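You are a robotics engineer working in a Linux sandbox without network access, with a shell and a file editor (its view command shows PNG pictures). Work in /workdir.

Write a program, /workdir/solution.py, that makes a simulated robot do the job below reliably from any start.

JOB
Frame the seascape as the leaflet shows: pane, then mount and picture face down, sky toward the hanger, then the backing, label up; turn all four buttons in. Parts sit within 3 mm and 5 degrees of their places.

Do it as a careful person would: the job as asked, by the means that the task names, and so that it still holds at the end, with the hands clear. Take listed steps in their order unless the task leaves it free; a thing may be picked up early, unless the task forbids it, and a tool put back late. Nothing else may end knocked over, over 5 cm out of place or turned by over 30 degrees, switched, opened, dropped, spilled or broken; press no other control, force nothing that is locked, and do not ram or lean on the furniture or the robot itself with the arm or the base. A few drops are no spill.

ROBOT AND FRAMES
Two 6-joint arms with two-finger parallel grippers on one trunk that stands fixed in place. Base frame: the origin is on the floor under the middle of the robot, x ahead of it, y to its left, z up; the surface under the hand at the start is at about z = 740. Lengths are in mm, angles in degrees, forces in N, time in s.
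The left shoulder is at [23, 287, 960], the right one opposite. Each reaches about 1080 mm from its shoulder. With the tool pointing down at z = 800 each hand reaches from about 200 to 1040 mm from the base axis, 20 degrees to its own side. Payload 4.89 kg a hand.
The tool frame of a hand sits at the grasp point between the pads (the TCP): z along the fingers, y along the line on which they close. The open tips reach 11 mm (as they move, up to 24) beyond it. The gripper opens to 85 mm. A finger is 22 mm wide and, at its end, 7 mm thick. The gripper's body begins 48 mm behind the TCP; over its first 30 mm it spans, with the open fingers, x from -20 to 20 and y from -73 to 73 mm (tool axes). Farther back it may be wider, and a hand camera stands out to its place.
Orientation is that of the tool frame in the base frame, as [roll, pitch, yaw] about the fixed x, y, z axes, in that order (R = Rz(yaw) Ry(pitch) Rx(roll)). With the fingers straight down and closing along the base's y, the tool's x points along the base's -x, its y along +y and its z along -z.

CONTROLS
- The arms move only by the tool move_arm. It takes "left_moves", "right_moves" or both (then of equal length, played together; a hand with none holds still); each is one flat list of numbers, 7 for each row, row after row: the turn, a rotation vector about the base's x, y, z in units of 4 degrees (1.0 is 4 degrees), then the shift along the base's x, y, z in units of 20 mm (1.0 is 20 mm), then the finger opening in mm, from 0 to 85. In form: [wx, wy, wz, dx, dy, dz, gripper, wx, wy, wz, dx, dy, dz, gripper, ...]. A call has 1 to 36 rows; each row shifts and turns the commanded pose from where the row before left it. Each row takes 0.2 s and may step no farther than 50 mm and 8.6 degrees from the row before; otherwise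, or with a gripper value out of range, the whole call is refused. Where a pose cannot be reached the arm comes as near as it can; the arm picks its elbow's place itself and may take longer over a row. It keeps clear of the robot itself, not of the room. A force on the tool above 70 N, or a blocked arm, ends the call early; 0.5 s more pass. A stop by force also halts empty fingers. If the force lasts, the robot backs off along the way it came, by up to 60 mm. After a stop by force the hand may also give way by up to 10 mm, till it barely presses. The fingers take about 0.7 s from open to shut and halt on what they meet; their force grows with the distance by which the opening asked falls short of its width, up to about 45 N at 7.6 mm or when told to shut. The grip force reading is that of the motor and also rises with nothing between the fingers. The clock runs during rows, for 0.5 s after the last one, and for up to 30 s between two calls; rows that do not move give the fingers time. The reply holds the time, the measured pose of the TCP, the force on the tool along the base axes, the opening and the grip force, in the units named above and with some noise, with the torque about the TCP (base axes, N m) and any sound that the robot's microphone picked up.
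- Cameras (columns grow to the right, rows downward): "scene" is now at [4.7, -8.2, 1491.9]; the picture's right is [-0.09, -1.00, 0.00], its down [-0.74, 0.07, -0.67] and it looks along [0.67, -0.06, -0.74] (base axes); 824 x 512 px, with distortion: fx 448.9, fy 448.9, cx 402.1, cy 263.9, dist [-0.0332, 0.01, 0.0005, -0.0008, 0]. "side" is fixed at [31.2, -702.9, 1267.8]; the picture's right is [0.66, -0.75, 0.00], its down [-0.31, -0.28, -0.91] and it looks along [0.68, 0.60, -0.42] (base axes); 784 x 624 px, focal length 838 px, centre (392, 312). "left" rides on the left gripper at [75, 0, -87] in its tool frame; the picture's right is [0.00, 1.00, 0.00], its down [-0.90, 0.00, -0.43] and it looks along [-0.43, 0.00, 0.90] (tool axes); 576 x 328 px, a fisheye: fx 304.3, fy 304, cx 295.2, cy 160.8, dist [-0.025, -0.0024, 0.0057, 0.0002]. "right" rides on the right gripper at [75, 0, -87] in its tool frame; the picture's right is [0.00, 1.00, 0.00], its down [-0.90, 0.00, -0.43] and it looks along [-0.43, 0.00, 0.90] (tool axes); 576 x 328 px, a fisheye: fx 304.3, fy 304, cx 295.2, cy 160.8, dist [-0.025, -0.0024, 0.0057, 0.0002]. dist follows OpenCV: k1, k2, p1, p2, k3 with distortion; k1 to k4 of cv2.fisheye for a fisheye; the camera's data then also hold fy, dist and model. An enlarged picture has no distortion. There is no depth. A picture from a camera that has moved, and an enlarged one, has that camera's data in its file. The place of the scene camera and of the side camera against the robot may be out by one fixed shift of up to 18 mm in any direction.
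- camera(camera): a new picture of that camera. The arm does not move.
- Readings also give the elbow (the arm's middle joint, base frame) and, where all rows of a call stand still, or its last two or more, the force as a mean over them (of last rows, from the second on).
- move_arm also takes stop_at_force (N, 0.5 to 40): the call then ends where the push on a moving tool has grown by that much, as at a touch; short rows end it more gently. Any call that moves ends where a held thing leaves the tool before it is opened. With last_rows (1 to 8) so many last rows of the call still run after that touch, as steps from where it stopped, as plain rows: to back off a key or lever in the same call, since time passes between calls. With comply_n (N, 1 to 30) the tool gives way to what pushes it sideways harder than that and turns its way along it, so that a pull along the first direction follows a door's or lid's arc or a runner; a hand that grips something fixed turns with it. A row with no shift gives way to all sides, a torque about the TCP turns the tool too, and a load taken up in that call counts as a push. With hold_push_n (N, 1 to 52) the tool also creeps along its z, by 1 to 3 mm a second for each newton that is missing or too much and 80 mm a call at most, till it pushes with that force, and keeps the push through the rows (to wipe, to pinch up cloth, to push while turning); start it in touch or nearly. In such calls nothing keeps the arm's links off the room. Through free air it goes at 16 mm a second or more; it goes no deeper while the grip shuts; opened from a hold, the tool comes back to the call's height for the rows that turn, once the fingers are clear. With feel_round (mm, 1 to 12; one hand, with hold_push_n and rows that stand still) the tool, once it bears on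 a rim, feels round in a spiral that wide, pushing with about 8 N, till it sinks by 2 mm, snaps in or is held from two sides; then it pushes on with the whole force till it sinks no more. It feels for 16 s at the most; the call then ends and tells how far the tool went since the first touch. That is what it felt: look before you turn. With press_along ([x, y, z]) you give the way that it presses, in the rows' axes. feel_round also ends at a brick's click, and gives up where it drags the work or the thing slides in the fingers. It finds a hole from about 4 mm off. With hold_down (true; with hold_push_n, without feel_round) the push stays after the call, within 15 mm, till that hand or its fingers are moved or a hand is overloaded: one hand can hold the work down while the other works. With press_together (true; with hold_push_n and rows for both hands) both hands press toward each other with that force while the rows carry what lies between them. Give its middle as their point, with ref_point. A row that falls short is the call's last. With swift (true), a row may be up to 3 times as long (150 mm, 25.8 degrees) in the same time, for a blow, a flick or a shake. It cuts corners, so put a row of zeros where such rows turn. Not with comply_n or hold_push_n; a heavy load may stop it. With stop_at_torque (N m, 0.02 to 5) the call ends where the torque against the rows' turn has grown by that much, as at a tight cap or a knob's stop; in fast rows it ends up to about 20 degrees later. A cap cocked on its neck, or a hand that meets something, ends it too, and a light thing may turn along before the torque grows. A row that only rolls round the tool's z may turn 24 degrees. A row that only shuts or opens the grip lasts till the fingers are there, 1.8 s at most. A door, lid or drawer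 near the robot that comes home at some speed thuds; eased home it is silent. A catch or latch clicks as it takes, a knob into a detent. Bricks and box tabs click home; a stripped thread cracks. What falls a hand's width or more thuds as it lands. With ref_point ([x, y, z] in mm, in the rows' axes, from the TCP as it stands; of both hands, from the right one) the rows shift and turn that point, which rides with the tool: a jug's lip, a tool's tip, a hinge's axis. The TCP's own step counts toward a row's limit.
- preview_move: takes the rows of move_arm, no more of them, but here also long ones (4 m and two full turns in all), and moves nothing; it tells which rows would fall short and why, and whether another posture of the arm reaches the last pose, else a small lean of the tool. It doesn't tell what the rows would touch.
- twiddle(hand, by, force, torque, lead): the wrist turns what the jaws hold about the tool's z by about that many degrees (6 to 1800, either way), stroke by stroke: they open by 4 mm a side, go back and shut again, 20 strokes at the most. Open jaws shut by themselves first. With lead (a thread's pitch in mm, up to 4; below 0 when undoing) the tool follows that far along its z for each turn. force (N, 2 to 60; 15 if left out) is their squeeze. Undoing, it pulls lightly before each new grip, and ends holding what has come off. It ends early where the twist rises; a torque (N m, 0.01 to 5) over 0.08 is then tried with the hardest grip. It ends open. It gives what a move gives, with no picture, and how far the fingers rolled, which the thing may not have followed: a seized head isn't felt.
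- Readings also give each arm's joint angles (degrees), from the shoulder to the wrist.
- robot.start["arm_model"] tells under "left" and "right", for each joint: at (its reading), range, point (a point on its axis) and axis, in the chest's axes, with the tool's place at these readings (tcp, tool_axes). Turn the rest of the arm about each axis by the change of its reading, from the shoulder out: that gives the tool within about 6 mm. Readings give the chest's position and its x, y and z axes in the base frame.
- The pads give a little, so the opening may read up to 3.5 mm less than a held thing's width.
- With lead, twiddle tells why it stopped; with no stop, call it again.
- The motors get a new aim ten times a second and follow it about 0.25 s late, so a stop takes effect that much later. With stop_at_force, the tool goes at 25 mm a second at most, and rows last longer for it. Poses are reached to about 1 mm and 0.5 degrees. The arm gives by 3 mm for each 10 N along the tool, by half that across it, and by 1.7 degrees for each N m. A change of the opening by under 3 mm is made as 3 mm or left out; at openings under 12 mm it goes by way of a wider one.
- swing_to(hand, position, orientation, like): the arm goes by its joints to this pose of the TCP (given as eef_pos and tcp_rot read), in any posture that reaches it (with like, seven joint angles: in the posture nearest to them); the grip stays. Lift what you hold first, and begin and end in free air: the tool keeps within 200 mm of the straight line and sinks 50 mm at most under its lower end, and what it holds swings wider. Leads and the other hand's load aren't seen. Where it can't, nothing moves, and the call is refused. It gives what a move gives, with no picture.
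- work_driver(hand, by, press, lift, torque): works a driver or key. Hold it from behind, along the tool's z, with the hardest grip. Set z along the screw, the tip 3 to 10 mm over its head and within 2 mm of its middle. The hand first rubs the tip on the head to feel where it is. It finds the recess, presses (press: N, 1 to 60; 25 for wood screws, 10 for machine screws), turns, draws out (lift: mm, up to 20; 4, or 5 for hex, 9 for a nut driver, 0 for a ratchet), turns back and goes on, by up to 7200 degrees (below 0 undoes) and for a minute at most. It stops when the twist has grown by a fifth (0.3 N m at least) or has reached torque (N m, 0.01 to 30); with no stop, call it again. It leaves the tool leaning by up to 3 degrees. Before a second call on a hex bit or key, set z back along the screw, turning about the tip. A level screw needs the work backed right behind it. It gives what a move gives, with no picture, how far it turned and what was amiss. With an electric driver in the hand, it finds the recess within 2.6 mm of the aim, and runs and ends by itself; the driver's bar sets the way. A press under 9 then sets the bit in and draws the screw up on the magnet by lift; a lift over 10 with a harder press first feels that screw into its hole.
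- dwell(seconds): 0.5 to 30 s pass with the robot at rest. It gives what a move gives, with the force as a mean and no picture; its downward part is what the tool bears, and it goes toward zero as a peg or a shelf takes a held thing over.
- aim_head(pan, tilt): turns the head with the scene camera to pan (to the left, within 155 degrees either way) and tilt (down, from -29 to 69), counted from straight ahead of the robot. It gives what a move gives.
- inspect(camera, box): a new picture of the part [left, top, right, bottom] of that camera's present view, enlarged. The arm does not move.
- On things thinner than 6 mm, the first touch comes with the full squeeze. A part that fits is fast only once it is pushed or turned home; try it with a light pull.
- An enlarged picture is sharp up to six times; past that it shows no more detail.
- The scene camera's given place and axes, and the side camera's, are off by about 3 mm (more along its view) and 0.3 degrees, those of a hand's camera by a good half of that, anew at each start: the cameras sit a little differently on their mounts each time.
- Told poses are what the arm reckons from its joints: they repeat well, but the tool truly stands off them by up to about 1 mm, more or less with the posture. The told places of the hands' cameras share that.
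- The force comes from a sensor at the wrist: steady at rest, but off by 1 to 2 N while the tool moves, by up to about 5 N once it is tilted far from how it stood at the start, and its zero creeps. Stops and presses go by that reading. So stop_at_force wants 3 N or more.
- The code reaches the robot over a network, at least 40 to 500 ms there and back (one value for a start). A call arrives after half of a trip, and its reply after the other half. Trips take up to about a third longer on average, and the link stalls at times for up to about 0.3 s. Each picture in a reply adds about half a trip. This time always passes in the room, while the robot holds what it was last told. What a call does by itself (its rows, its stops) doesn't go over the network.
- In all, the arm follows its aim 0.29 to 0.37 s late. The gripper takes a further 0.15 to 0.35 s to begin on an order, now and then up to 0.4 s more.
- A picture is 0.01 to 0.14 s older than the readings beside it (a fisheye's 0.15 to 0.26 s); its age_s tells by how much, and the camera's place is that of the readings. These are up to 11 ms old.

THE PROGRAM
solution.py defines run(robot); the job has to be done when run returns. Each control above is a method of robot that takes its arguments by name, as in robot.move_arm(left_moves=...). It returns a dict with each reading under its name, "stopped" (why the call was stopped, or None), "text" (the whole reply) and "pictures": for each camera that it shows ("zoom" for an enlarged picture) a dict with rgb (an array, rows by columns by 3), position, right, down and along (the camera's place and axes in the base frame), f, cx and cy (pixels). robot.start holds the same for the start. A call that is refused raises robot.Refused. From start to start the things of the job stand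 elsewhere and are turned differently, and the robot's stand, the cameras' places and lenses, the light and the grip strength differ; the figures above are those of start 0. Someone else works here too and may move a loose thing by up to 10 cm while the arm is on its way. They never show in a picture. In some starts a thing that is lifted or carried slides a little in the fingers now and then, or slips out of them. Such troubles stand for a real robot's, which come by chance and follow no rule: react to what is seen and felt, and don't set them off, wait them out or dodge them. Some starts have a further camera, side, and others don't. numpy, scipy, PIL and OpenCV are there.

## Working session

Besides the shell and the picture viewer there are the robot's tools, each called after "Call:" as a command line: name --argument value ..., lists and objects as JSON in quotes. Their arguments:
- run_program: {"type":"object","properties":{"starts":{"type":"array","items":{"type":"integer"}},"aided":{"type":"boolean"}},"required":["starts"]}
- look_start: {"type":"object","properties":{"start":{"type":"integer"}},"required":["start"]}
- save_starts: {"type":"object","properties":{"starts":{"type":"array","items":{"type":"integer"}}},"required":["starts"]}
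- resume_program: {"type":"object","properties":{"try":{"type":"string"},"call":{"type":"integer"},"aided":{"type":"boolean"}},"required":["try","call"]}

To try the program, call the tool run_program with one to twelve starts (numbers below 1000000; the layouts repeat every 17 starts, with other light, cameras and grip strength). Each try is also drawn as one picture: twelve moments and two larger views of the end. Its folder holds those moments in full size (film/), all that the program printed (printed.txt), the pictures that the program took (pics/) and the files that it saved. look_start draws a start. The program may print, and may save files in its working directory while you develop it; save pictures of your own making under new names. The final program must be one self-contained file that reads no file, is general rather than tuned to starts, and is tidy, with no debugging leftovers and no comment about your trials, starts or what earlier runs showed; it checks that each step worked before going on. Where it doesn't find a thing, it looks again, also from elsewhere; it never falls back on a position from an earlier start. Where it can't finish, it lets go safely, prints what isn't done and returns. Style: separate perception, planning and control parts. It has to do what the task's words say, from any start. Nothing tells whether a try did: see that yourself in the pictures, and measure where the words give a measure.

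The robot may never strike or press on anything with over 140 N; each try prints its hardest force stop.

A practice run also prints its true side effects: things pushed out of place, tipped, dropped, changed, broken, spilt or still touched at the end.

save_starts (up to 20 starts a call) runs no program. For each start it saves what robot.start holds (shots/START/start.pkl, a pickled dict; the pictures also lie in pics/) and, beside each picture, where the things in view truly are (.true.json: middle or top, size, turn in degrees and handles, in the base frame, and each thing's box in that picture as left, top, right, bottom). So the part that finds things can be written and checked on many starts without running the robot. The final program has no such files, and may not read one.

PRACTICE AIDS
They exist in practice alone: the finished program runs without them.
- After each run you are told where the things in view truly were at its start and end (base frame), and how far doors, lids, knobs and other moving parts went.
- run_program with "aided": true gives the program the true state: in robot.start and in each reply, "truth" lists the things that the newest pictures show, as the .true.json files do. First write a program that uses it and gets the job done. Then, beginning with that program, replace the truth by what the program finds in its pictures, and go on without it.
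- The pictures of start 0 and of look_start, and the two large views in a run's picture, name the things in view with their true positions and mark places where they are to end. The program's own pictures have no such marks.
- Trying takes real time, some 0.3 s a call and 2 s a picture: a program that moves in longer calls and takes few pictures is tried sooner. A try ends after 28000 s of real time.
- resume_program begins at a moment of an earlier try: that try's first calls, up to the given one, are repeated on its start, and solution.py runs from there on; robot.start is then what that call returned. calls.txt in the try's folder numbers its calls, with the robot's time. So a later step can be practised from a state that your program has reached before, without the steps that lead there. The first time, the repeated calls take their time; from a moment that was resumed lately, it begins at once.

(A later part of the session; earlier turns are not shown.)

```bash
cd /workdir && cat src/c2_find.py src/c3_held.py src/d_reach.py src/e_plan.py
```

```text
def on_face(xs, heights):
    """Points on a sheet that stands in its holder, in the holder's axes."""
    return lattice(xs, [0.0], HOLDER_BOX[2] + np.array(heights))


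# How things look: patches of points, each with the test its colours pass and its weight.
FRAME_RAILS = np.vstack([rim_of(115.0, 91.0, 22.0), rim_of(97.0, 71.0, 22.0)])
FRAME_LOOK = [(FRAME_RAILS, is_wood, 2.0), (rim_of(141.0, 116.0, 11.0), not_(is_wood), 1.0)]
HOLDER_FRONT = np.vstack([lattice(span(49.0), [14.0, 25.0], [8.0]),
                          lattice(span(49.0), [6.0], [24.0])])
HOLDER_LOOK = [(HOLDER_FRONT, is_wood, 1.0),
               (lattice(span(54.0), [38.0], [0.0]), is_table, 0.4),
               (lattice([-66.0], [16.0, 23.0, 30.0], [4.0]), not_(is_wood), 0.3),
               (lattice([66.0], [16.0, 23.0, 30.0], [4.0]), not_(is_wood), 0.3)]
FACE_BORDER = np.vstack([on_face([-80.0, 80.0], [25.0, 45.0, 65.0, 85.0, 105.0]),
                         on_face(span(80.0, 20.0), [122.0])])
BESIDE_FACE = np.vstack([on_face([-100.0, 100.0], [85.0, 105.0, 122.0]),
                         on_face(span(80.0, 20.0), [139.0])])
SHEET_LOOKS = {
    "mount": [(FACE_BORDER, is_white, 3.0),
              (on_face(span(50.0, 20.0), [45.0, 85.0]), not_(is_white), 1.0),
              (BESIDE_FACE, not_(is_white), 1.0)],
    "seascape": [(on_face(span(84.0), [105.0, 122.0]), is_sky, 3.0),
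                 (BESIDE_FACE, not_(is_sky), 2.0)],
    "backing": [(on_face(span(84.0, 20.0), [45.0, 85.0, 122.0]), is_wood, 3.0),
                (BESIDE_FACE, not_(is_wood), 2.0)],
    "pane": [(on_face(span(84.0), [38.0, 55.0]), is_table, 1.0)],
}


def match_scores(view, look, yaws):
    """For each yaw and each cell of the plan: how well a thing there has this look, 0 to 1."""
    heights = np.unique(np.vstack([points for points, _, _ in look])[:, 2])
    tints = {z: view.tints(plan_points(z)) for z in heights}
    pad, (rows, columns) = 50, (len(PLAN_X), len(PLAN_Y))
    total = np.zeros((len(yaws), rows, columns), np.float32)
    for points, test, weight in look:
        passed = {z: np.pad(test(*tints[z]), pad).astype(np.uint8) for z in np.unique(points[:, 2])}
        for score, yaw in zip(total, yaws):
            cells = pad + np.round(apply(turn(z=yaw), points)[:, :2] / CELL).astype(int)
            count = sum(passed[z][i:i + rows, j:j + columns]
                        for (i, j), z in zip(cells, points[:, 2]))
            score += weight * np.log(0.15 + 0.85 * count / np.float32(len(points)))
    return np.exp(total / sum(weight for _, _, weight in look))


def best_place(scores, yaws):
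    """The pose with the best score, in the middle of its equals, and that score."""
    even = ndimage.uniform_filter(scores, 3, mode="wrap")
    k, i, j = np.unravel_index((scores + even).argmax(), scores.shape)
    return on_table(PLAN_X[i], PLAN_Y[j], yaws[k]), scores[k, i, j]


def find_frame(view):
    """The frame's pose, searched for over the whole table, or None."""
    yaws = np.arange(0.0, 180.0, 3.0)
    guess, score = best_place(match_scores(view, FRAME_LOOK, yaws), yaws)
    frame = fit_box(view, FRAME_BOX, guess, (16.0, 10.0, 6.0, 3.0)) if score > 0.6 else None
    return None if frame is None else toward_hanger(view, frame)


def toward_hanger(view, frame):
    """The frame's pose with y toward the rail that bears the metal hanger; None if neither does."""
    plate = lattice([-4.0, 0.0, 4.0], np.arange(78.0, 95.0, 2.0), [FRAME_BOX[2] + 1.0])
    poses = [frame, frame @ turn(z=180.0)]
    wood = [is_wood(*view.tints(apply(pose, plate))).mean() for pose in poses]
    return poses[np.argmin(wood)] if abs(wood[0] - wood[1]) > 0.4 else None


def find_sheets(view, kinds, frame, empty):
    """For those of these sheets whose fronts are seen: the holder's pose and how sure that is."""
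    cells, yaws, found = plan_points(0.0), np.arange(0.0, 360.0, 4.0), {}
    facing = np.array([unit(view.eye - cells) @ turn(z=yaw)[:3, 1] > 0.1 for yaw in yaws])
    free = ~within(apply(inverse(frame), cells), *(FRAME_BOX[:2] + 35.0))
    for kind in [k for k in SHEET_LOOKS if k in kinds]:
        scores = match_scores(view, HOLDER_LOOK + SHEET_LOOKS[kind], yaws) * facing * free
        if kind == "pane":   # it shows so little that an empty holder would pass for it
            for holder in [*empty, *(pose for pose, _ in found.values())]:
                scores *= ~within(apply(inverse(holder), cells), 80.0, 50.0)
        holder, score = best_place(scores, yaws)
        if score > 0.72:
            found[kind] = holder, score
    return found


SLIDE_NOISE = [2.0, 1.5, 0.9]   # what fit_sheet may show of a sheet that has not slid


def face_on(eye, sheet):
    """How squarely a sheet's face is seen from this place: 0 edge on, 1 head on."""
    return abs(unit(apply(inverse(sheet @ at(z=HEIGHT / 2)), eye))[1])


def slid(x, z, angle):
    """The move of a sheet in its own plane: a shift of its middle and a turn about that."""
    return at(x, 0.0, z + HEIGHT / 2) @ turn(y=angle) @ at(z=-HEIGHT / 2)


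def fit_sheet(view, sheet, thickness):
    """How a sheet has slid from this pose (x, z, angle), and how well its edges show there."""
    step, pivot = 0.5, sheet @ at(z=HEIGHT / 2)
    xs, zs = np.arange(-135.0, 135.1, step), np.arange(-150.0, 100.1, step)
    rgb = view.colours(apply(pivot, lattice(xs, [0.0], zs))).reshape(len(xs), len(zs), 3)
    image = np.log(rgb + 10.0).astype(np.float32)
    ray = np.abs(apply(inverse(pivot), view.eye))
    flanks = ray[[0, 2]] / ray[1] * thickness / 2   # the edges' faces make it look larger
    half_x, half_z = np.round((flanks + [HALF, HEIGHT / 2]) / step).astype(int)
    i0, j0 = np.searchsorted(xs, 0.0), np.searchsorted(zs, 0.0)
    di, dj = np.arange(-60, 61)[:, None], np.arange(-140, 31)
    i, j = i0 + di, j0 + dj

    def edge_sums(turned, axis):
        """Running sums of the evidence for edges that run along this axis."""
        smeared = cv2.blur(np.nan_to_num(turned, nan=4.5), (1, 21) if axis == 0 else (21, 1))
        slope = ndimage.gaussian_filter1d(smeared, 1.2, 1 - axis, order=1)
        strength = np.linalg.norm(slope, axis=-1)
        return np.cumsum(strength / (strength + 0.02), axis)

    def best_at(angle):
        matrix = cv2.getRotationMatrix2D((float(j0), float(i0)), angle, 1.0)
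        turned = cv2.warpAffine(image, matrix, image.shape[1::-1], borderMode=cv2.BORDER_REPLICATE)
        level, plumb = edge_sums(turned, 0), edge_sums(turned, 1)
        long = sum(level[i + half_x, k] - level[i - half_x, k] for k in (j - half_z, j + half_z))
        ends = sum(plumb[k, j + half_z] - plumb[k, j - half_z] for k in (i - half_x, i + half_x))
        score = (long / half_x + ends / half_z) / 8 - 0.0005 * np.abs(di) - 0.002 * abs(angle)
        a, b = np.unravel_index(score.argmax(), score.shape)
        return score[a, b], angle, di[a, 0] * step, dj[b] * step

    coarse = max(best_at(angle) for angle in np.arange(-20.0, 20.1, 1.0))
    score, angle, x, z = max(best_at(coarse[1] + more) for more in (-0.5, -0.25, 0.0, 0.25, 0.5))
    x, _, z = apply(turn(y=angle), [x, 0.0, z])
    return np.array([x, z, angle]), score


def looks_laid(view, frame, kind):
    """Whether the rabbet shows the side of this sheet that has to be up."""
    top = floor_of(kind) + THICKNESS[kind]
    border, middle = rim_of(78.0, 54.0, top), lattice(span(20.0, 5.0), span(12.0, 4.0), [top])
    tests = {"pane": (not_(is_wood), not_(is_wood)), "mount": (is_white, not_(is_white)),
             "seascape": (is_white, is_white), "backing": (is_wood, is_white)}[kind]
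    return all(test(*view.tints(apply(frame, patch))).mean() > 0.5
               for test, patch in zip(tests, (border, middle)))


def button_angle(view, frame, pivot):
    """How far a button is turned in, by matching its silhouette; None if it is not seen."""
    side = span(38.0, 0.5)
    spots = apply(frame @ at(*pivot), lattice(side, side, [PLATE_TOP])).reshape(len(side), -1, 3)
    brass = is_brass(*view.tints(spots)).astype(np.float32)
    spots = spots[8:-8, 8:-8]   # the match may shift by what is cut off
    heights = np.linspace(0.0, FIN_TOP - PLATE_TOP, 5).reshape(-1, 1, 1, 1)
    rays = spots + heights * (view.eye - spots) / (view.eye - spots)[..., 2:]

    def likeness(angle):
        local = apply(inverse(button_pose(frame, pivot, angle)), rays)
        radius = np.linalg.norm(local[0, ..., :2], axis=-1)
        arm = within(local[0] - [16.0, 0.0, 0.0], 11.0, 5.0) | ((radius > 3.5) & (radius < 6.5))
        fin = within(local - [FIN_RADIUS, 0.0, 0.0], 9.0, 1.5).any(0)
        return cv2.matchTemplate(brass, (arm | fin).astype(np.float32), cv2.TM_CCOEFF_NORMED).max()

    score, angle = max((likeness(angle), angle) for angle in np.arange(-20.0, 110.1, 2.5))
    return angle if score > 0.55 else None


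def shadow(view, points):
    """The cells of the plan that a body with these corners covers or hides."""
    ground = view.eye + (points - view.eye) * (view.eye[2] - TABLE) / (view.eye[2] - points[:, 2:])
    cells = np.round((ground[:, 1::-1] - [PLAN_Y[0], PLAN_X[0]]) / CELL).astype(np.int32)
    mask = np.zeros((len(PLAN_X), len(PLAN_Y)), np.uint8)
    return cv2.fillConvexPoly(mask, cv2.convexHull(cells), 1) > 0


def find_obstacles(view, frame, holders, standing):
    """The cells of the plan that are neither bare table nor explained by the job's things."""
    hanger, sheet = [14.0, 118.0, PLATE_TOP], [HALF, 0.0, HEIGHT]
    bodies = [apply(frame, box_corners(box)) for box in (FRAME_BOX, hanger)]
    bodies += [apply(holder, box_corners([*HOLDER_BOX[:2], HOLDER_TOP])) for holder in holders]
    bodies += [apply(holder @ at(z=HOLDER_BOX[2]), box_corners(sheet)) for holder in standing]
    explained = ndimage.binary_dilation(np.any([shadow(view, b) for b in bodies], 0), iterations=4)
    bare = is_table(*view.tints(plan_points(0.0)))
    return ndimage.binary_opening(~bare & ~explained, np.ones((4, 4)))


# ======================================================================================
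# Planning
# ======================================================================================

class Reach:
    """How far an arm has to stretch, and how its wrist stands, for a tool pointing downward."""

    def __init__(self, model, chest):
        points = np.array(model["point"]) + chest
        axis = np.array(model["axis"][1])
        tcp, along = np.array(model["tcp"]) + chest, np.array(model["tool_axes"][2])
        self.base = np.array([*points[0, :2], points[1, 2]])
        self.tool_length = (tcp - points[5]) @ along
        wrist = tcp - self.tool_length * along
        self.offset = (wrist - self.base) @ axis
        chain = np.array([points[1], points[3], points[4], wrist])
        links = np.diff(chain - np.outer(chain @ axis, axis), axis=0)
        upper, fore, self.wrist_link = np.linalg.norm(links, axis=1)
        self.length = upper + fore

    def _plane(self, poses):
        """The wrist's centre from the arm's base, and the azimuth of the arm's plane (radians)."""
        wrist = poses[..., :3, 3] - self.tool_length * poses[..., :3, 2] - self.base
        radius = np.maximum(np.hypot(wrist[..., 0], wrist[..., 1]), abs(self.offset))
        return wrist, np.arctan2(wrist[..., 1], wrist[..., 0]) - np.arcsin(self.offset / radius)

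    def spare(self, poses):
        """By how much the arm could stretch farther at these poses."""
        poses = np.asarray(poses)
        wrist, azimuth = self._plane(poses)
        axis = np.stack([-np.sin(azimuth), np.cos(azimuth), np.zeros_like(azimuth)], -1)
        link = self.wrist_link * unit(np.cross(poses[..., :3, 2], axis))
        return self.length - np.linalg.norm(wrist - self.offset * axis - link, axis=-1)

    def azimuth(self, pose):
        return np.degrees(self._plane(pose)[1])

    def twist(self, pose):
        """The turn of the last joint from its middle."""
        return wrap(yaw_of(pose @ DOWN) - self.azimuth(pose))

    def heading(self, pose):
        """The tool's yaw, counted on past a half turn as the last joint has to make it."""
        return self.azimuth(pose) + self.twist(pose)

    def drawn_in(self, pose, spare=15.0):
        """The pose, moved level toward the arm's base as far as it takes to reach it."""
        step = at(*(5.0 * unit(self.base[:2] - pose[:2, 3])))
        for _ in range(100):
            if self.spare(pose) >= spare:
                break
            pose = step @ pose
        return pose

    def leaned(self, sheet, grip):
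        """The tool's pose for holding a sheet there, leaning it about its foot if it is far off."""
        toward = -np.sign(apply(inverse(sheet), self.base)[1])
        poses = [sheet @ turn(x=toward * lean) @ grip for lean in range(13)]
        return next((pose for pose in poses if self.spare(pose) > 8.0), poses[-1])

    def easier_way_round(self, *poses):
        """Of the two ways to set the fingers, the one that twists the wrist less at these poses."""
        def most_twist(flip):
            twists = np.unwrap([self.twist(pose @ flip) for pose in poses], period=360.0)
            return np.abs(twists).max()

        return min((turn(z=0.0), turn(z=180.0)), key=most_twist)

    def sweep(self, start, goal):
        """Poses from start to goal, turning the way round that the last joint allows."""
        ends = []
        for pose in (start, goal):
            heading = self.heading(pose)
            ends.append([*pose[:3, 3], *spin(turn(z=heading) @ DOWN, pose), heading])
        count = 2 + int(abs(ends[1][6] - ends[0][6]) // 24)
        return [at(*q[:3]) @ turn(*q[3:6]) @ turn(z=q[6]) @ DOWN
                for q in np.linspace(*ends, count)[1:]]


TRAVEL_Z = TABLE + 195.0        # at this height of the TCP the fingers pass over standing sheets
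GRIP_DEPTH = {"pane": 40.0, "mount": 28.0, "seascape": 40.0, "backing": 40.0}   # TCP under top edge
CARRY_HEIGHT = FIN_TOP + 6.0    # of a carried sheet's foot
LEAN = 10.0                     # of a sheet as it is stood in the rabbet
# A sheet enters askew, which gives it room; the pane less so, as its corners must meet the ledge.
ENTRY_YAW = {"pane": 14.0, "mount": 20.0, "seascape": 20.0, "backing": 20.0}
DIAGONALS = [[(x, 51.0), (-x, -51.0)] for x in (-74.0, 74.0)]   # where a laid sheet is felt
NUDGE = 11.0                    # how far a fingertip goes to push a sheet off a rail
FOOT = lattice(span(HALF, 30.0), [0.0], [0.0])


class Room:
    """How far each place on the table is from high things and from the holders."""

    def __init__(self, obstacles, holders, standing):
        self.parts = obstacles, list(holders), list(standing)
        cells = plan_points(0.0)
        high, low = obstacles.copy(), np.zeros_like(obstacles)
        for holder in standing:
            high |= within(apply(inverse(holder), cells), HALF + 4.0, 7.0)
        for holder in holders:
            low |= within(apply(inverse(holder), cells), *HOLDER_BOX[:2])
        self.high, self.low = (CELL * ndimage.distance_transform_edt(~mask) for mask in (high, low))

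    def with_standing(self, holder):
        obstacles, holders, standing = self.parts
        return Room(obstacles, holders, standing + [holder])

    def clearances(self, points):
        """The distances of these points from high things and from the holders."""
        cells = [(points[..., 0] - PLAN_X[0]) / CELL, (points[..., 1] - PLAN_Y[0]) / CELL]
        return [ndimage.map_coordinates(distances, cells, order=1, mode="nearest")
                for distances in (self.high, self.low)]


def carried(places):
    """Poses of an upright sheet at carrying height, from rows of x, y and yaw."""
    poses = np.tile(at(z=TABLE + CARRY_HEIGHT), places.shape[:-1] + (1, 1))
    cos, sin = np.cos(np.radians(places[..., 2])), np.sin(np.radians(places[..., 2]))
    poses[..., :2, 3] = places[..., :2]
    poses[..., 0, 0], poses[..., 0, 1], poses[..., 1, 0], poses[..., 1, 1] = cos, -sin, sin, cos
    return poses


def swept(places):
    """How far the ends of a sheet travel from each place to the next."""
    steps = np.diff(places, axis=-2)
    return np.hypot(steps[..., 0], steps[..., 1]) + HALF * np.radians(np.abs(steps[..., 2]))


def plan_route(room, reach, grip, start, goals):
    """Places 10 mm apart that lead a sheet from the start to the easiest of the goals."""
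    def costs(routes):
        shares = np.linspace(0.0, 1.0, 9)[1:, None, None, None]
        poses = carried(routes[:, :-1] + shares * np.diff(routes, axis=1))
        feet = np.einsum("...ij,pj->...pi", poses[..., :3, :3], FOOT) + poses[..., None, :3, 3]
        high, low = room.clearances(feet)
        wanted = np.where(FOOT[:, 0] == 0.0, 60.0, 28.0)   # the gripper is in the middle
        risk = (0.02 * np.sum(np.maximum(wanted - high, 0.0) ** 2, -1)
                + 0.2 * np.sum(low < 15.0, -1)
                + 0.1 * np.maximum(12.0 - reach.spare(poses @ grip), 0.0))
        return np.sum(swept(routes) * (1.0 + risk.mean(0)), 1)

    random, routes, first = np.random.default_rng(0), [], planar(start)
    for goal in [g for g in goals if abs(reach.twist(g @ grip)) < 168.0] or goals:
        last = planar(goal)
        last[2] = first[2] + reach.heading(goal @ grip) - reach.heading(start @ grip)
        route = np.linspace(first, last, 4)
        for spread in np.geomspace(70.0, 4.0, 14):
            tries = np.tile(route, (250, 1, 1))
            tries[1:, 1:-1] += spread * random.normal(size=(249, 2, 3)) * [1.0, 1.0, 0.6]
            route = tries[costs(tries).argmin()]
        routes.append(route)
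    route = routes[costs(np.array(routes)).argmin()]
    lengths = np.concatenate([[0.0], np.cumsum(swept(route))])
    marks = np.linspace(0.0, lengths[-1], 2 + int(lengths[-1] / 10.0))[1:]
    return carried(np.column_stack([np.interp(marks, lengths, route[:, k]) for k in range(3)]))


def next_stage(room, route):
    """The part of a route to go before looking again; it is shorter over a holder."""
    over_holder = any(room.clearances(apply(pose, FOOT))[1].min() < 8.0 for pose in route[:5])
    return route[:3 if over_holder else 6]


def in_rabbet(frame, kind, height=0.0, yaw=0.0, off_wall=7.0, lean=LEAN):
    """The pose of a sheet with its foot this high over its floor and this far from the wall."""
    swing = HALF * abs(np.sin(np.radians(yaw)))
    foot = at(0.0, off_wall + swing - RABBET[1], floor_of(kind) + height)
    return frame @ foot @ turn(z=yaw) @ turn(x=-lean) @ at(y=THICKNESS[kind] / 2)


def entry_places(frame, kind):
    """The two places over the frame from which a sheet may go down into the rabbet."""
    return [in_rabbet(frame, kind, yaw=way * ENTRY_YAW[kind], lean=0.0) for way in (-1.0, 1.0)]


def lowering_arc(sheet, tool):
    """Poses of the open hand that let a standing sheet down on one finger, like a ladder."""
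    foot = at(*sheet[:3, 3]) @ turn(z=yaw_of(sheet))
    along, across = tool[:3, 2], sheet[:3, 1]
    poses = []
    for angle in np.arange(LEAN + 22.0, 80.1, 2.0):
        edge = apply(foot @ turn(x=-angle), [0.0, 0.0, HEIGHT])
        overlap = np.interp(angle, [LEAN + 20.0, 80.0], [13.0, 7.0])
        tcp = edge - 42.5 * across - (tip_reach(85.0) - overlap) * along
        poses.append(at(*(tcp - tool[:3, 3])) @ tool)
    return poses


def nudge_places(frame, corner):
    """Places on the rails at a corner, y outward, from which a fingertip pushes a sheet in."""
    x, y = np.sign(corner)
    walls = [at(along, y * RABBET[1]) @ turn(z=90.0 - 90.0 * y) for along in (-76.0, 76.0)]
    walls.append(at(x * RABBET[0]) @ turn(z=-90.0 * x))
    return [frame @ wall @ at(0.0, NUDGE + 5.5, FRAME_BOX[2]) for wall in walls]


def spare_at_spot(reach, spot):
    """What an arm has to spare for coming down on a spot of the frame with its fingertips."""
    return reach.spare(at(*spot[:2, 3], TABLE + 75.0) @ DOWN)


def fin_grip(frame, pivot, angle):
    height = PLATE_TOP + 2.0 + tip_reach(0.0)
    return button_pose(frame, pivot, angle) @ at(FIN_RADIUS, 0.0, height) @ DOWN


def spare_at_button(reach, frame, pivot):
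    return reach.spare([fin_grip(frame, pivot, angle) for angle in (0.0, 45.0, 90.0)]).min()


def spare_at_frame(reaches, frame):
    """The least that the arms have to spare for laying the sheets and turning the buttons."""
    sheet = in_rabbet(frame, "pane", off_wall=0.0)
    tool = sheet @ at(z=HEIGHT - 10.0) @ DOWN
    laying = [tool, lowering_arc(sheet, tool)[-1], frame @ at(z=CARRY_HEIGHT + HEIGHT) @ DOWN]
    buttons = [max(spare_at_button(r, frame, pivot) for r in reaches) for pivot in PIVOTS]
    return min(*buttons, *(r.spare(laying).min() for r in reaches))


def plan_frame_place(room, reaches, frame):
    """The nearest free place at which the arms can work on the frame, or else the best one."""
    def worth(place):
        return min(spare_at_frame(reaches, place), 21.0) - 0.1 * distance(place, frame)

    if spare_at_frame(reaches, frame) > 14.0:
        return frame
    rim = rim_of(*FRAME_BOX[:2], 0.0)
    shifts = lattice(np.arange(-200.0, 0.0, 5.0), span(60.0, 10.0), [0.0])
    places = [at(*shift) @ frame for shift in shifts]
    free = [place for place in places if np.min(room.clearances(apply(place, rim))) > 12.0]
    return max([frame] + free, key=worth)


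def rail_grips(frame):
    """Poses for gripping the middle of each rail that has no hanger."""
    x, y = (FRAME_BOX[:2] + RABBET - 6.0) / 2
    return [frame @ place @ at(z=6.0 + tip_reach(36.0)) @ DOWN
            for place in (at(x) @ turn(z=90.0), at(-x) @ turn(z=90.0), at(y=-y))]


def looking_down(reach, target, heading):
    """A pose from which the hand's camera sees the thing at the target from above."""
    return reach.drawn_in(at(*target[:2, 3], TRAVEL_Z) @ turn(z=heading) @ at(-45.0) @ DOWN)


def looking_across(reach, frame):
    """A pose on the arm's own side from which its camera sees what is held over the frame."""
    side = np.sign(reach.base[1])
    place = at(frame[0, 3] - 20.0, frame[1, 3] + side * 290.0, TABLE + 300.0)
    return reach.drawn_in(place @ turn(z=-90.0 * side) @ turn(y=-32.0) @ DOWN)


def lookouts(reach):
    """Poses from which the hand's camera sees its side of the table."""
    side = np.sign(reach.base[1])
    return [at(x, side * y, TABLE + 300.0) @ turn(z=side * heading) @ DOWN
            for x, y, heading in ((450.0, 280.0, 0.0), (620.0, 520.0, -60.0), (600.0, 200.0, 0.0))]
```

```bash
cd /workdir && cat src/f_hand.py src/g_held.py src/spy.py src/trace.py tmp/trace.py tmp/sumry.py
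```

```text
# ======================================================================================
# Control
# ======================================================================================

class Trouble(Exception):
    """A step did not work."""


class Link:
    """The robot's calls, keeping the newest readings."""

    def __init__(self, robot):
        self.robot = robot
        self.readings = dict(robot.start)

    def call(self, control, **arguments):
        try:
            reply = getattr(self.robot, control)(**arguments)
        except self.robot.Refused as refusal:
            raise Trouble(f"{control} was refused: {refusal}") from refusal
        self.readings.update(reply)
        return reply


class Camera:
    """Takes pictures with one camera, corrected for its mounting error once that is known."""

    def __init__(self, link, name, carrier=lambda: np.eye(4)):
        self.link, self.name, self.carrier = link, name, carrier
        self.correction = np.eye(4)
        self.whole()

    @property
    def pose(self):
        return self.carrier() @ self.mount @ self.correction

    @property
    def eye(self):
        return self.pose[:3, 3]

    def whole(self):
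        picture = self.link.call("camera", camera=self.name)["pictures"][self.name]
        self.lens = View(picture, self.correction)
        self.mount = inverse(self.carrier()) @ self.lens.told
        return self.lens

    def close_up(self, points, margin=10.0):
        """An enlarged picture of the part of the view that holds these points."""
        pixels = self.lens.project(points, self.pose)
        low = np.maximum(pixels.min(0) - margin, 0.0)
        high = np.minimum(pixels.max(0) + margin, self.lens.size)
        if not np.all(high - low > 20.0):
            return self.whole()
        reply = self.link.call("inspect", camera=self.name, box=[int(v) for v in (*low, *high)])
        return View(reply["pictures"]["zoom"], self.correction)


class Hand:
    """Moves one arm."""

    def __init__(self, link, side):
        self.link, self.side = link, side
        self.opening = 85.0
        self.reach = Reach(link.readings["arm_model"][side], link.readings["chest position"])
        self.camera = Camera(link, side, lambda: self.pose)

    @property
    def pose(self):
        pose = at(*self.link.readings[self.side + "_eef_pos"])
        angles = self.link.readings[self.side + "_tcp_rot"]
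        pose[:3, :3] = Rotation.from_euler("xyz", angles, degrees=True).as_matrix()
        return pose

    @property
    def gap(self):
        return self.link.readings[self.side + "_finger_gap"]

    def _play(self, rows, **options):
        """Plays the rows; tells why they were stopped, or None."""
        for first in range(0, len(rows), 36):
            moves = [float(v) for row in rows[first:first + 36] for v in (*row, self.opening)]
            reply = self.link.call("move_arm", **{self.side + "_moves": moves}, **options)
            if reply["stopped"]:
                return reply["stopped"]
        return None

    def follow(self, poses, speed=200.0, turn_speed=40.0, **options):
        """Goes through the poses in straight lines; tells why it was stopped, or None."""
        rows, last = [], self.pose
        for pose in poses:
            rotation, shift = spin(last, pose), pose[:3, 3] - last[:3, 3]
            seconds = max(np.linalg.norm(shift) / speed, np.linalg.norm(rotation) / turn_speed)
            count = max(1, int(np.ceil(seconds / 0.2)))
            rows += [np.concatenate([rotation / 4.0, shift / 20.0]) / count] * count
            last = pose
        return self._play(rows, **options)

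    def is_at(self, pose):
        return distance(self.pose, pose) < 7.0 and np.linalg.norm(spin(self.pose, pose)) < 4.0

    def go(self, poses, **options):
        """Like follow, where nothing is meant to be in the way."""
        stopped = self.follow(poses, **options)
        if not stopped and distance(self.pose, poses[-1]) > 2.5:   # rows count from the last aim
            stopped = self.follow(poses[-1:], **options)
        if stopped or not self.is_at(poses[-1]):
            raise Trouble(f"the {self.side} hand did not arrive: {stopped or 'out of reach'}")

    def shift(self, x=0.0, y=0.0, z=0.0, **options):
        return self.follow([at(x, y, z) @ self.pose], **options)

    def touch_down(self, depth):
        """Lowers the hand gently by this much at most; tells whether it met something."""
        return self.shift(z=-depth, speed=9.0, stop_at_force=4.0) is not None

    def feel(self, place):
        """Lowers the shut fingers onto a place on the frame; tells how much higher they meet it."""
        tool = place @ at(z=tip_reach(0.0)) @ DOWN
        tool = tool @ self.reach.easier_way_round(tool)
        depth = TABLE + PLATE_TOP + 6.0 - place[2, 3]
        start = at(z=depth) @ tool
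        self.opening = 0.0
        if self.pose[2, 3] < start[2, 3]:
            self.go([at(z=start[2, 3] + 20.0 - self.pose[2, 3]) @ self.pose], speed=80.0)
        self.go(self.reach.sweep(self.pose, at(z=20.0) @ start) + [start], speed=120.0)
        self.touch_down(depth + 5.0)
        return self.pose[2, 3] - tool[2, 3]

    def press(self, force):
        self._play([np.zeros(6)] * 3, hold_push_n=force)

    def grip(self, opening):
        self.opening = opening
        self._play([np.zeros(6)])

    def travel(self, goal, opening=None):
        """Takes the empty hand to the goal, passing over the things on the table."""
        def raised(pose):
            return self.reach.drawn_in(at(z=max(0.0, TRAVEL_Z - pose[2, 3])) @ pose, 5.0)

        if self.pose[2, 3] < TRAVEL_Z - 5.0:
            self.go([raised(self.pose)], speed=150.0)
        self.opening = self.opening if opening is None else opening
        self.go(self.reach.sweep(self.pose, raised(goal)) + [goal])

    def park(self):
        """Takes the hand to its own side, out of the scene camera's way."""
        goal = at(380.0, np.sign(self.reach.base[1]) * 620.0, 1020.0) @ DOWN
        if distance(self.pose, goal) > 20.0:
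            self.travel(goal, 85.0)


class HeldSheet:
    """A sheet in a hand. Its grip is the tool's pose in the sheet's axes, kept true by looking."""

    def __init__(self, hand, cameras, kind, grip):
        self.hand, self.cameras, self.kind = hand, cameras, kind
        self.grip = self.meant = grip

    @property
    def pose(self):
        return self.hand.pose @ inverse(self.grip)

    @property
    def sag(self):
        return self.grip[2, 3] - self.meant[2, 3]

    def foot_heights(self):
        return apply(self.pose, FOOT)[:, 2] - TABLE

    def move(self, poses, speed=50.0):
        tools = [self.hand.reach.leaned(pose, self.grip) for pose in poses]
        stopped = self.hand.follow(tools, speed=speed, turn_speed=30.0)
        if not stopped and not self.hand.is_at(tools[-1]):
            raise Trouble(f"the arm cannot take the {self.kind} where it has to go")

    def look(self):
        """Finds how the sheet sits in the fingers, with the camera that faces it best."""
        if self.hand.gap < 0.5:
            raise Trouble(f"the {self.kind} slipped out of the fingers")
        unmoved = self.hand.pose @ inverse(self.meant)
        around = apply(unmoved, lattice([-105.0, 105.0], [0.0], [-60.0, HEIGHT + 5.0]))
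        for camera in sorted(self.cameras, key=lambda c: -face_on(c.eye, unmoved)):
            if face_on(camera.eye, unmoved) < 0.3:
                return
            slide, score = fit_sheet(camera.close_up(around, 2.0), unmoved, THICKNESS[self.kind])
            TRACE('look', camera.name, face_on(camera.eye, unmoved), slide, score, self)
            if score > 0.5:
                slide = np.where(np.abs(slide) > SLIDE_NOISE, slide, 0.0)
                self.grip = inverse(slid(*slide)) @ self.meant
                return

    def can_stand(self, room, frame):
        """Whether the foot rests on something low, or has bare table under it."""
        foot = apply(self.pose, FOOT)
        over_frame = within(apply(inverse(frame), foot), *(FRAME_BOX[:2] + 10.0)).any()
        resting = self.foot_heights().max() < HOLDER_BOX[2] + 5.0
        return resting or (not over_frame and np.min(room.clearances(foot)) > 8.0)

    def regrip(self):
        """Stands the sheet on what is under it and takes it at full depth again."""
        if not self.hand.touch_down(self.foot_heights().min() + 6.0):
            return
        standing = on_table(*planar(self.pose)) @ at(z=max(self.foot_heights().min(), 0.0) + 2.0)
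        self.hand.grip(THICKNESS[self.kind] + 10.0)
        self.grip = self.meant
        self.move([standing], speed=30.0)
        self.hand.grip(0.0)

    def secure(self, place, room, frame):
        """Looks at the sheet after a move, and brings it back up to its place if it has slid."""
        for regrips_left in (2, 1, 0, 0, 0):
            self.look()
            if regrips_left and self.sag > 10.0 and self.can_stand(room, frame):
                self.regrip()
            elif self.foot_heights().min() > CARRY_HEIGHT - 4.5:
                return
            self.move([place], speed=30.0)

    def carry(self, route, room, frame):
        """Follows the route in short stages, so that a sheet that has slid is not dragged far."""
        while len(route):
            stage = next_stage(room, route)
            self.move(stage)
            self.secure(stage[-1], room, frame)
            route = route[len(stage):]

    def stand_in(self, frame):
        """Lowers the sheet askew into the rabbet and squares it up; tells whether it entered."""
        kind, floor = self.kind, floor_of(self.kind)
        yaw = ENTRY_YAW[kind] * np.sign(wrap(yaw_of(self.pose) - yaw_of(frame)))
        self.move([in_rabbet(frame, kind, CARRY_HEIGHT - floor, yaw)], speed=30.0)
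        touched = self.hand.touch_down(CARRY_HEIGHT - floor + 7.0)
        TRACE('touch', touched, self.foot_heights() - floor, self)
        if not touched or self.foot_heights().max() > floor + 1.5:
            self.look()
        if not touched or self.foot_heights().max() > floor + 2.6:
            self.move([carried(planar(self.pose))], speed=30.0)
            return False
        self.grip = at(z=self.foot_heights().mean() - floor) @ self.grip
        self.move([in_rabbet(frame, kind, 0.7, a) for a in np.linspace(yaw, 0.0, 11)], speed=15.0)
        self.move([in_rabbet(frame, kind, 0.5, off_wall=-1.5)], speed=10.0)
        return True

    def let_down(self):
        """Lets the leaning sheet sink on one finger till it lies flat."""
        hand, sheet = self.hand, self.pose
        tool = sheet @ at(z=HEIGHT - 10.0 - self.meant[2, 3]) @ self.meant
        hand.grip(16.0)
        hand.follow([tool], speed=25.0)
        hand.grip(85.0)
        hand.follow(lowering_arc(sheet, tool))
        hand.shift(*(10.0 * turn(z=yaw_of(sheet))[:3, 1]), speed=5.0)
        hand.shift(z=70.0, speed=100.0)

    def set_down(self):
        """Lays the sheet down gently where it is."""
        if self.hand.gap > 0.5:
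            self.hand.follow([carried(planar(self.pose)) @ turn(x=-LEAN) @ self.grip], speed=30.0)
            self.hand.touch_down(CARRY_HEIGHT + 5.0)
            self.let_down()


import json, pickle
class Spy:
    """development only: logs replies and pictures with the truth"""
    def __init__(s, r):
        s.r=r; s.start=r.start; s.Refused=r.Refused; s.f=open('log.jsonl','w'); s.tag=''; s.n=0; s.known={}; s.holders=[]; s.p=open('views.pkl','wb'); s.note(r.start,'start',{})
    def note(s,o,n,k):
        T=o.get('truth') or []
        for x in T:
            if x['name']!='slotted holder': s.known[x['name']]=x
        H=[x for x in T if x['name']=='slotted holder']
        s.holders=H+[x for x in s.holders if all(np.linalg.norm(np.subtract(x['centre'],y['centre']))>60 for y in H)]
        rd={a:v for a,v in o.items() if a not in('pictures','arm_model')}
        s.f.write(json.dumps(dict(n=s.n,call=n,tag=s.tag,args={a:v for a,v in k.items() if 'moves' not in a},r=rd))+'\n'); s.f.flush()
        if n!='start':
            for c,p in o.get('pictures',{}).items():
                p=dict(p); p['rgb']=cv2.imencode('.png',p['rgb'])[1]
                pickle.dump(dict(n=s.n,tag=s.tag,cam=k.get('camera'),kind=c,pic=p,r=rd,known=dict(s.known),holders=list(s.holders)),s.p); s.p.flush()
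        s.n+=1
    def __getattr__(s,n):
        def f(**k):
            o=getattr(s.r,n)(**k); s.note(o,n,k); return o
        return f
NAMES={'pane':'clear pane','mount':'window mount','seascape':'seascape','backing':'backing board'}
def true_frame(K):
    f=K['picture frame']; fy=f['yaw']; R=turn(z=fy)[:3,:3]
    c=np.array(f['centre'])+R@[0,10.6,9]
    L=[(0,-10.6)];W=[f['centre'][:2]]
    for n,l in(('far left',(-55,76)),('far right',(55,76)),('near left',(-55,-76)),('near right',(55,-76))):
        x=K.get(n+' turn button')
        if x and np.linalg.norm(c+R@[*l,0]-x['pivot'])<2.2: L.append(l);W.append(x['pivot'][:2])
    L=np.array(L)@[1,1j];W=np.array(W)@[1,1j]
    q=((W-W.mean())*np.conj(L-L.mean())).sum()+5000*np.exp(1j*np.radians(fy)); q/=abs(q)
    c=W.mean()-q*L.mean()
    return on_table(c.real,c.imag,np.degrees(np.angle(q))+180)
def true_holder(K,kind):
    s=K[NAMES[kind]]
    return on_table(*s['centre'][:2],s['yaw']+180)@at(y=0 if s['tilt']==90 else 1.7)
_real_run=run
def _f(v,n=1): return '['+' '.join(f'%.{n}f'%x for x in np.ravel(v))+']'
def TRACE(what,*a):
    S=_SPY[0]; K=S.known; t=f'#{S.n-1} {what}'; S.tag=what
    try:
        if what=='look':
            cam,face,slide,score,h=a; u=h.hand.pose@inverse(h.meant); tr=apply(inverse(u),K[NAMES[h.kind]]['centre'])-[0,0,65] if K else np.zeros(3)
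            o=f'{t} {h.kind} {cam} face {face:.2f} {_f(slide)} sc {score:.2f} true {_f(tr)} gap {h.hand.gap}'
        elif what=='touch': o=f'{t} {a[2].kind} {a[0]} {_f(a[1][[0,-1]])}'
        elif what=='survey': o=t+' '+' '.join(f'{k} {s:.2f}'+(_f(planar(inverse(true_holder(K,k))@p),0) if K else '') for k,(p,s) in a[0].items())
        elif what=='frame': o=f'{t} {a[0]} '+('None' if a[1] is None else _f(planar(inverse(true_frame(K))@a[1]) if K else planar(a[1])))
        elif what=='holder': o=f'{t} {a[0]} '+('None' if a[1] is None else _f(planar(inverse(true_holder(K,a[0]))@a[1]) if K else planar(a[1])))
        elif what=='laid':
            k,v,F=a; z=floor_of(k)+THICKNESS[k]; m=lambda p:_f([np.nanmedian(x) for x in v.tints(apply(F,p))],2)
            o=f'{t} {k} border {m(rim_of(78,54,z))} mid {m(lattice(span(20,5),span(12,4),[z]))} ring {m(rim_of(56,34,z))}'
            if K: x=K[NAMES[k]]; o+=f" true {_f(apply(inverse(true_frame(K)),x['centre']))} tilt {x['tilt']}"
        elif what=='seat': o=f'{t} {a[0]} {_f(a[1])}'
        elif what=='buttons': o=f'{t} '+str([None if v is None else round(v) for v in a[0].values()])+str([K[n]['now'] for n in K if 'button' in n])
        else: o=f'{t} {a}'
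    except Exception as e: o=f'{t} trace error {e!r}'
    with open('trace.txt','a') as f: f.write(o+'\n')
_SPY=[]
def run(robot):
    _SPY[:]=[Spy(robot)]
    _real_run(_SPY[0])
import json,sys,numpy as np
from scipy.spatial.transform import Rotation as Rot
for d in sys.argv[1:]:
    print('==',d); pk={}; loc0={}
    for l in open(d+'/log.jsonl'):
        e=json.loads(l); r=e['r']
        for x in r.get('truth',[]):
            n=x['name']
            if n not in('picture frame','clear pane','window mount','seascape','backing board'): continue
            held=None
            for h in('left','right'):
                if h+'_eef_pos' in r and r[h+'_finger_gap']<4 and n!='picture frame':
                    R=Rot.from_euler('xyz',r[h+'_tcp_rot'],degrees=True).as_matrix(); loc=R.T@(np.array(x['centre'])-r[h+'_eef_pos'])
                    if np.linalg.norm(loc-[0,0,45])<60 and x['tilt']>60: held=h,loc
            if held:
                if n in loc0 and np.linalg.norm(held[1]-loc0[n])>2.6: print('  ',e['n'],r['time'],e['tag'],n,'slid',loc0[n].round(),'->',held[1].round(),x['foot_top_z'],'gap',r[held[0]+'_finger_gap'])
                if n not in loc0 or np.linalg.norm(held[1]-loc0[n])>2.6: loc0[n]=held[1]
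            elif n in pk and np.linalg.norm(np.subtract(x['centre'],pk[n]))>6 and (n=='picture frame' or n not in loc0): print('  ',e['n'],r.get('time'),e['tag'],n,'moved',pk[n],x['centre'],x['yaw'])
            pk[n]=x['centre']
        if r.get('stopped') and 'as much as was asked' not in r['stopped']: print('  ',e['n'],e['tag'],r['stopped'][:100])
import sys,re
for d in sys.argv[1:]:
    print('==',d)
    L=open(d+'/trace.txt').read().splitlines()
    for l in L:
        w=l.split()
        if w[1] in('touch','seat') or (w[1]=='look' and '+' in w[3]) or 'None' in l or 'error' in l: print('  ',l[:120])
        elif w[1]=='laid': print('  ',re.sub(r' ring \[.*?\]','',l))
```

```bash
cd /workdir && python3 - <<'E'
import json,glob,re,numpy as np
from scipy.spatial.transform import Rotation as Rot
for l in open('runs/017_start56/log.jsonl'):
    e=json.loads(l)
    if e['n'] in (64,65,67,71,72):
        r=e['r']; print(e['n'],e['call'],e['args'],r.get('stopped'),r['right_eef_pos'],r['right_tcp_rot'],r['right_force'],r['right_moment'])
        R=Rot.from_euler('xyz',r['right_tcp_rot'],degrees=True).as_matrix(); print('   tool axes',R.T@r['right_force'],R.T@r['right_moment']); print(r['text'][:300].replace('\n',' | '))
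errs={}
for d in sorted(glob.glob('runs/01[2-7]_*')):
    try: L=open(d+'/trace.txt').read().splitlines()
    except: continue
    last=None
    for l in L:
        w=l.split()
        if w[1]=='look':
            m=re.findall(r'\[(.*?)\]',l); s=np.array(m[0].split(),float); t=np.array(m[1].split(),float); sc=float(l.split('sc ')[1].split()[0])
            if sc>0.5: last=(s,t,w[3])
        if w[1]=='touch' and last:
            s,t,c=last
            g=s[0] if abs(s[0])>2 else 0
            errs.setdefault(w[2],[]).append((t[0]-g,t[0]-s[0],t[0],c!='scene'))
for k,v in errs.items():
    v=np.array(v); print(k,len(v),'gated sd',v[:,0].std().round(2),np.abs(v[:,0]).max(),'raw sd',v[:,1].std().round(2),np.abs(v[:,1]).max(), 'true sd',v[:,2].std().round(2))
    print('  ',np.sort(np.abs(v[:,0]))[-8:].round(1),np.sort(np.abs(v[:,1]))[-8:].round(1))
E
```

```text
64 move_arm {} None [810.8, 46.3, 871.1] [170.2, 0.0, 169.5] [-0.8, -0.1, 0.6] [-0.01, -0.07, -0.03]
   tool axes [ 0.76838037 -0.13842608 -0.63279525] [-0.00292394 -0.07472555  0.0175369 ]
time: 123.2 | left_eef_pos: [794.9, 314.2, 1038.4] | left_tcp_rot: [-180.0, 31.9, 90.1] | left_force: [-1.3, -0.7, 2.8] | left_moment: [0.3, -0.15, 0.07] | left_finger_gap: 85.1 | left_finger_force: 0.0 | left_joint angles: [-12.2, 33.7, 0.0, 64.7, 90.9, 58.9, -104.2] | left_elbow: [291.8, 463.1, 1314.1] | right_eef_
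65 move_arm {'stop_at_force': 4.0} stopped in row 13 (right hand): the force on the tool changed by as much as was asked; the commanded pose now lies on the row's line, as far along as the tool got [810.7, 46.5, 852.5] [170.3, 0.0, 169.5] [-0.6, -0.4, -0.3] [0.08, -0.06, -0.01]
   tool axes [ 0.51705873 -0.54600404  0.21102099] [-0.08959452 -0.04546635  0.00237333]
time: 126.3 | left_eef_pos: [794.9, 314.5, 1038.4] | left_tcp_rot: [-180.0, 31.9, 90.1] | left_force: [-1.0, -0.5, 2.7] | left_moment: [0.27, -0.12, 0.05] | left_finger_gap: 85.1 | left_finger_force: 0.0 | left_joint angles: [-12.2, 33.7, 0.0, 64.7, 90.9, 58.9, -104.2] | left_elbow: [291.8, 463.1, 1314.1] | right_eef
67 move_arm {} None [813.0, 61.6, 872.6] [179.6, -0.1, 169.4] [-0.2, 0.2, -1.3] [0.0, -0.02, -0.02]
   tool axes [0.23110806 0.15071444 1.30148923] [-0.00371393 -0.01979781  0.01985582]
time: 129.5 | left_eef_pos: [794.9, 314.6, 1038.4] | left_tcp_rot: [-180.0, 31.9, 90.1] | left_force: [-0.8, -0.7, 2.5] | left_moment: [0.27, -0.09, 0.03] | left_finger_gap: 85.1 | left_finger_force: 0.0 | left_joint angles: [-12.2, 33.7, 0.0, 64.7, 90.9, 58.9, -104.2] | left_elbow: [291.8, 463.1, 1314.1] | right_eef
71 move_arm {} None [809.2, 45.8, 869.2] [170.1, 0.0, 169.4] [0.1, 0.2, -0.3] [-0.02, 0.05, 0.0]
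   tool axes [-0.06150326  0.16020224  0.33249449] [0.02885627 0.0447907  0.00781723]
time: 133.7 | left_eef_pos: [794.9, 314.3, 1038.4] | left_tcp_rot: [-180.0, 31.9, 90.1] | left_force: [-0.6, -0.6, 2.7] | left_moment: [0.29, -0.06, 0.02] | left_finger_gap: 85.1 | left_finger_force: 0.1 | left_joint angles: [-12.2, 33.7, 0.0, 64.7, 90.9, 58.9, -104.2] | left_elbow: [291.8, 463.1, 1314.1] | right_eef
72 move_arm {'stop_at_force': 4.0} stopped in row 17 (right hand): the force on the tool changed by as much as was asked; the commanded pose now lies on the row's line, as far along as the tool got [809.6, 46.1, 844.1] [170.0, 0.2, 169.4] [-0.8, -0.5, 0.5] [0.05, -0.12, -0.03]
   tool axes [ 0.69262305 -0.5416821  -0.60568459] [-0.07111578 -0.11235503  0.01090383]
time: 137.7 | left_eef_pos: [794.9, 314.5, 1038.4] | left_tcp_rot: [-180.0, 31.9, 90.1] | left_force: [-0.6, -0.4, 2.7] | left_moment: [0.26, -0.06, 0.02] | left_finger_gap: 85.1 | left_finger_force: 0.1 | left_joint angles: [-12.2, 33.7, 0.0, 64.7, 90.9, 58.9, -104.2] | left_elbow: [291.8, 463.1, 1314.1] | right_eef
pane 34 gated sd 1.19 3.3 raw sd 0.8 2.5 true sd 1.23
   [1.3 1.3 1.4 1.5 1.7 2.5 2.9 3.3] [1.1 1.2 1.2 1.3 1.3 1.4 1.4 2.5]
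mount 37 gated sd 1.04 2.2 raw sd 0.94 2.4 true sd 1.02
   [1.3 1.4 1.5 1.7 1.7 1.8 2.  2.2] [1.2 1.2 1.3 1.4 2.  2.1 2.2 2.4]
seascape 36 gated sd 1.27 4.8 raw sd 1.18 4.8 true sd 1.15
   [1.3 1.4 1.4 1.4 1.5 2.7 2.8 4.8] [1.  1.1 1.2 1.6 2.  2.2 2.8 4.8]
backing 37 gated sd 1.18 2.9 raw sd 0.97 2.1 true sd 1.18
   [1.4 1.4 1.5 1.6 1.6 1.7 2.7 2.9] [1.5 1.5 1.5 1.6 1.7 1.8 1.9 2.1]
```

```bash
cd /workdir && python3 - <<'E'
import json,glob,re,numpy as np
rows=[]
for d in sorted(glob.glob('runs/01[2-7]_*')):
    try: L=open(d+'/trace.txt').read().splitlines()
    except: continue
    for l in L:
        w=l.split()
        if w[1]=='look' and 'error' not in l:
            m=re.findall(r'\[(.*?)\]',l); s=np.array(m[0].split(),float); t=np.array(m[1].split(),float); sc=float(l.split('sc ')[1].split()[0])
            e=np.hypot(s[0]-t[0],s[1]-t[2])
            rows.append((d,l,sc,e,w[2]))
print(len(rows))
for d,l,sc,e,k in rows:
    if sc<0.58 or e>4.5: print(d[5:],l[:110],'ERR %.1f'%e)
E
```

```text
1528
012_start0 #140 look seascape left face 0.47 [-5.5 -0.5 -0.5] sc 0.71 true [-0.4 0.8 0.8] gap 2.0 ERR 5.3
012_start19 #34 look pane scene face 0.54 [-3.9 -3.1 -1.0] sc 0.60 true [0.5 0.4 -0.8] gap 2.0 ERR 5.0
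012_start19 #154 look seascape left face 0.68 [-3.0 -3.5 -0.2] sc 0.75 true [0.8 0.2 -0.8] gap 2.0 ERR 4.7
012_start29 #42 look pane scene face 0.51 [-6.5 -4.0 0.0] sc 0.62 true [-2.6 0.6 -0.2] gap 2.1 ERR 5.4
012_start29 #44 look pane scene face 0.53 [-6.5 -3.5 0.0] sc 0.64 true [-2.1 -0.5 -0.2] gap 2.1 ERR 5.5
012_start29 #46 look pane scene face 0.54 [-6.0 -3.5 0.0] sc 0.67 true [-2.1 0.3 -0.6] gap 2.1 ERR 4.9
012_start29 #160 look seascape left face 0.77 [-9.5 -1.5 0.0] sc 0.83 true [-4.6 -0.1 -2.4] gap 2.1 ERR 5.0
012_start29 #162 look seascape left face 0.85 [-8.5 -1.5 0.0] sc 0.84 true [-3.9 -0.3 -1.6] gap 2.1 ERR 4.6
013_start19 #34 look pane scene face 0.52 [-3.5 -2.5 -0.5] sc 0.60 true [0.9 -0.1 -0.1] gap 2.0 ERR 5.0
013_start19 #152 look seascape left face 0.54 [-6.0 -3.5 -0.2] sc 0.69 true [-0.6 -0.5 -0.0] gap 2.0 ERR 6.4
013_start19 #154 look seascape left face 0.75 [-5.0 -2.5 -0.2] sc 0.76 true [-0.4 -0.3 0.4] gap 2.0 ERR 5.4
013_start35 #185 look backing scene face 0.43 [7.0 -2.0 0.0] sc 0.70 true [2.0 -0.5 0.5] gap 2.7 ERR 5.6
013_start35 #187 look backing scene face 0.45 [6.5 -2.0 0.0] sc 0.77 true [1.7 -0.5 0.3] gap 2.7 ERR 5.3
013_start35 #189 look backing scene face 0.47 [6.0 -1.0 0.0] sc 0.74 true [1.6 0.0 1.4] gap 2.7 ERR 5.0
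013_start40 #38 look pane left face 0.56 [2.0 4.0 0.0] sc 0.59 true [0.4 0.3 -0.3] gap 1.9 ERR 4.6
013_start40 #164 look seascape left+ face 0.66 [5.5 -3.5 -0.2] sc 0.67 true [0.7 -0.2 0.5] gap 1.9 ERR 6.2
015_start51 #130 look seascape scene face 0.43 [-4.0 -5.5 -0.2] sc 0.74 true [0.9 0.6 -0.3] gap 2.0 ERR 7.1
015_start51 #132 look seascape scene face 0.43 [-3.5 -5.5 0.0] sc 0.74 true [0.9 -0.0 -0.1] gap 2.0 ERR 7.0
015_start51 #134 look seascape scene face 0.45 [-3.0 -4.5 -0.2] sc 0.74 true [1.5 0.4 0.2] gap 2.0 ERR 6.5
015_start51 #136 look seascape scene face 0.47 [-3.0 -4.5 -0.2] sc 0.75 true [1.1 0.1 -0.4] gap 2.0 ERR 5.8
015_start51 #138 look seascape scene face 0.44 [-3.0 -4.5 -0.5] sc 0.74 true [0.7 0.5 -0.4] gap 2.0 ERR 5.5
015_start51 #140 look seascape scene face 0.42 [-3.0 -4.0 -0.5] sc 0.74 true [1.3 0.3 0.1] gap 2.0 ERR 5.9
015_start52 #182 look backing scene face 0.43 [8.0 -4.4 -0.5] sc 0.69 true [-0.6 0.1 0.3] gap 2.7 ERR 9.8
015_start52 #184 look backing scene face 0.43 [4.0 -2.0 0.2] sc 0.70 true [-0.2 0.2 0.1] gap 2.7 ERR 4.7
015_start52 #186 look backing scene face 0.45 [3.5 -2.0 0.0] sc 0.72 true [-0.9 0.5 0.4] gap 2.7 ERR 5.0
015_start52 #188 look backing scene face 0.45 [6.0 -1.5 0.0] sc 0.75 true [-0.5 -0.3 0.1] gap 2.7 ERR 6.7
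015_start52 #190 look backing scene face 0.47 [5.5 -1.5 0.0] sc 0.76 true [0.0 0.2 -0.2] gap 2.7 ERR 5.7
015_start52 #192 look backing scene face 0.48 [5.0 -2.5 0.5] sc 0.75 true [-0.9 0.1 -1.1] gap 2.7 ERR 6.1
017_start53 #38 look pane left face 0.71 [-15.0 -42.0 0.0] sc 0.44 true [-14.1 -0.4 -41.6] gap 1.9 ERR 1.0
017_start53 #39 look pane scene face 0.38 [-21.6 -45.7 -0.5] sc 0.54 true [-14.1 -0.4 -41.6] gap 1.9 ERR 8.5
017_start53 #58 look pane left face 0.90 [-1.0 -3.5 0.0] sc 0.56 true [-0.8 0.5 -1.9] gap 1.9 ERR 1.6
017_start53 #108 look mount right face 0.54 [-4.1 4.9 -1.0] sc 0.65 true [-0.5 1.1 1.0] gap 1.3 ERR 5.3
017_start53 #110 look mount right face 0.74 [-5.0 4.0 -0.2] sc 0.70 true [-0.7 0.4 1.1] gap 1.3 ERR 5.2
017_start53 #220 look backing right face 0.56 [-3.5 3.5 -0.2] sc 0.73 true [-0.1 1.0 -0.4] gap 2.9 ERR 5.2
017_start53 #222 look backing right face 0.74 [-4.0 2.5 0.2] sc 0.81 true [-0.1 0.5 -0.6] gap 2.9 ERR 5.0
017_start64 #32 look pane scene face 0.50 [-4.0 -3.6 -0.8] sc 0.65 true [1.2 -0.3 -0.3] gap 2.1 ERR 6.2
017_start64 #34 look pane scene face 0.52 [-4.5 -3.6 -0.8] sc 0.65 true [0.3 -0.6 -0.1] gap 2.1 ERR 5.9
017_start64 #36 look pane scene face 0.54 [-4.0 -2.6 -0.8] sc 0.69 true [-0.0 0.0 0.3] gap 2.1 ERR 4.9
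017_start64 #126 look seascape scene face 0.53 [-6.0 -4.5 0.0] sc 0.79 true [0.5 -0.0 -0.0] gap 2.1 ERR 7.9
017_start64 #128 look seascape scene face 0.53 [-6.0 -4.5 -0.2] sc 0.78 true [0.5 -0.1 -0.2] gap 2.1 ERR 7.8
017_start64 #130 look seascape scene face 0.56 [-5.5 -4.0 -0.2] sc 0.76 true [-0.5 -0.6 -0.9] gap 2.1 ERR 5.9
017_start64 #132 look seascape scene face 0.56 [-5.0 -4.0 0.0] sc 0.77 true [0.2 0.1 0.1] gap 2.1 ERR 6.6
017_start64 #134 look seascape scene face 0.53 [-5.0 -4.0 -0.2] sc 0.78 true [0.0 -0.1 -0.7] gap 2.1 ERR 6.0
017_start64 #136 look seascape scene face 0.50 [-4.5 -4.0 0.0] sc 0.77 true [0.1 -0.5 -0.1] gap 2.1 ERR 6.0
```

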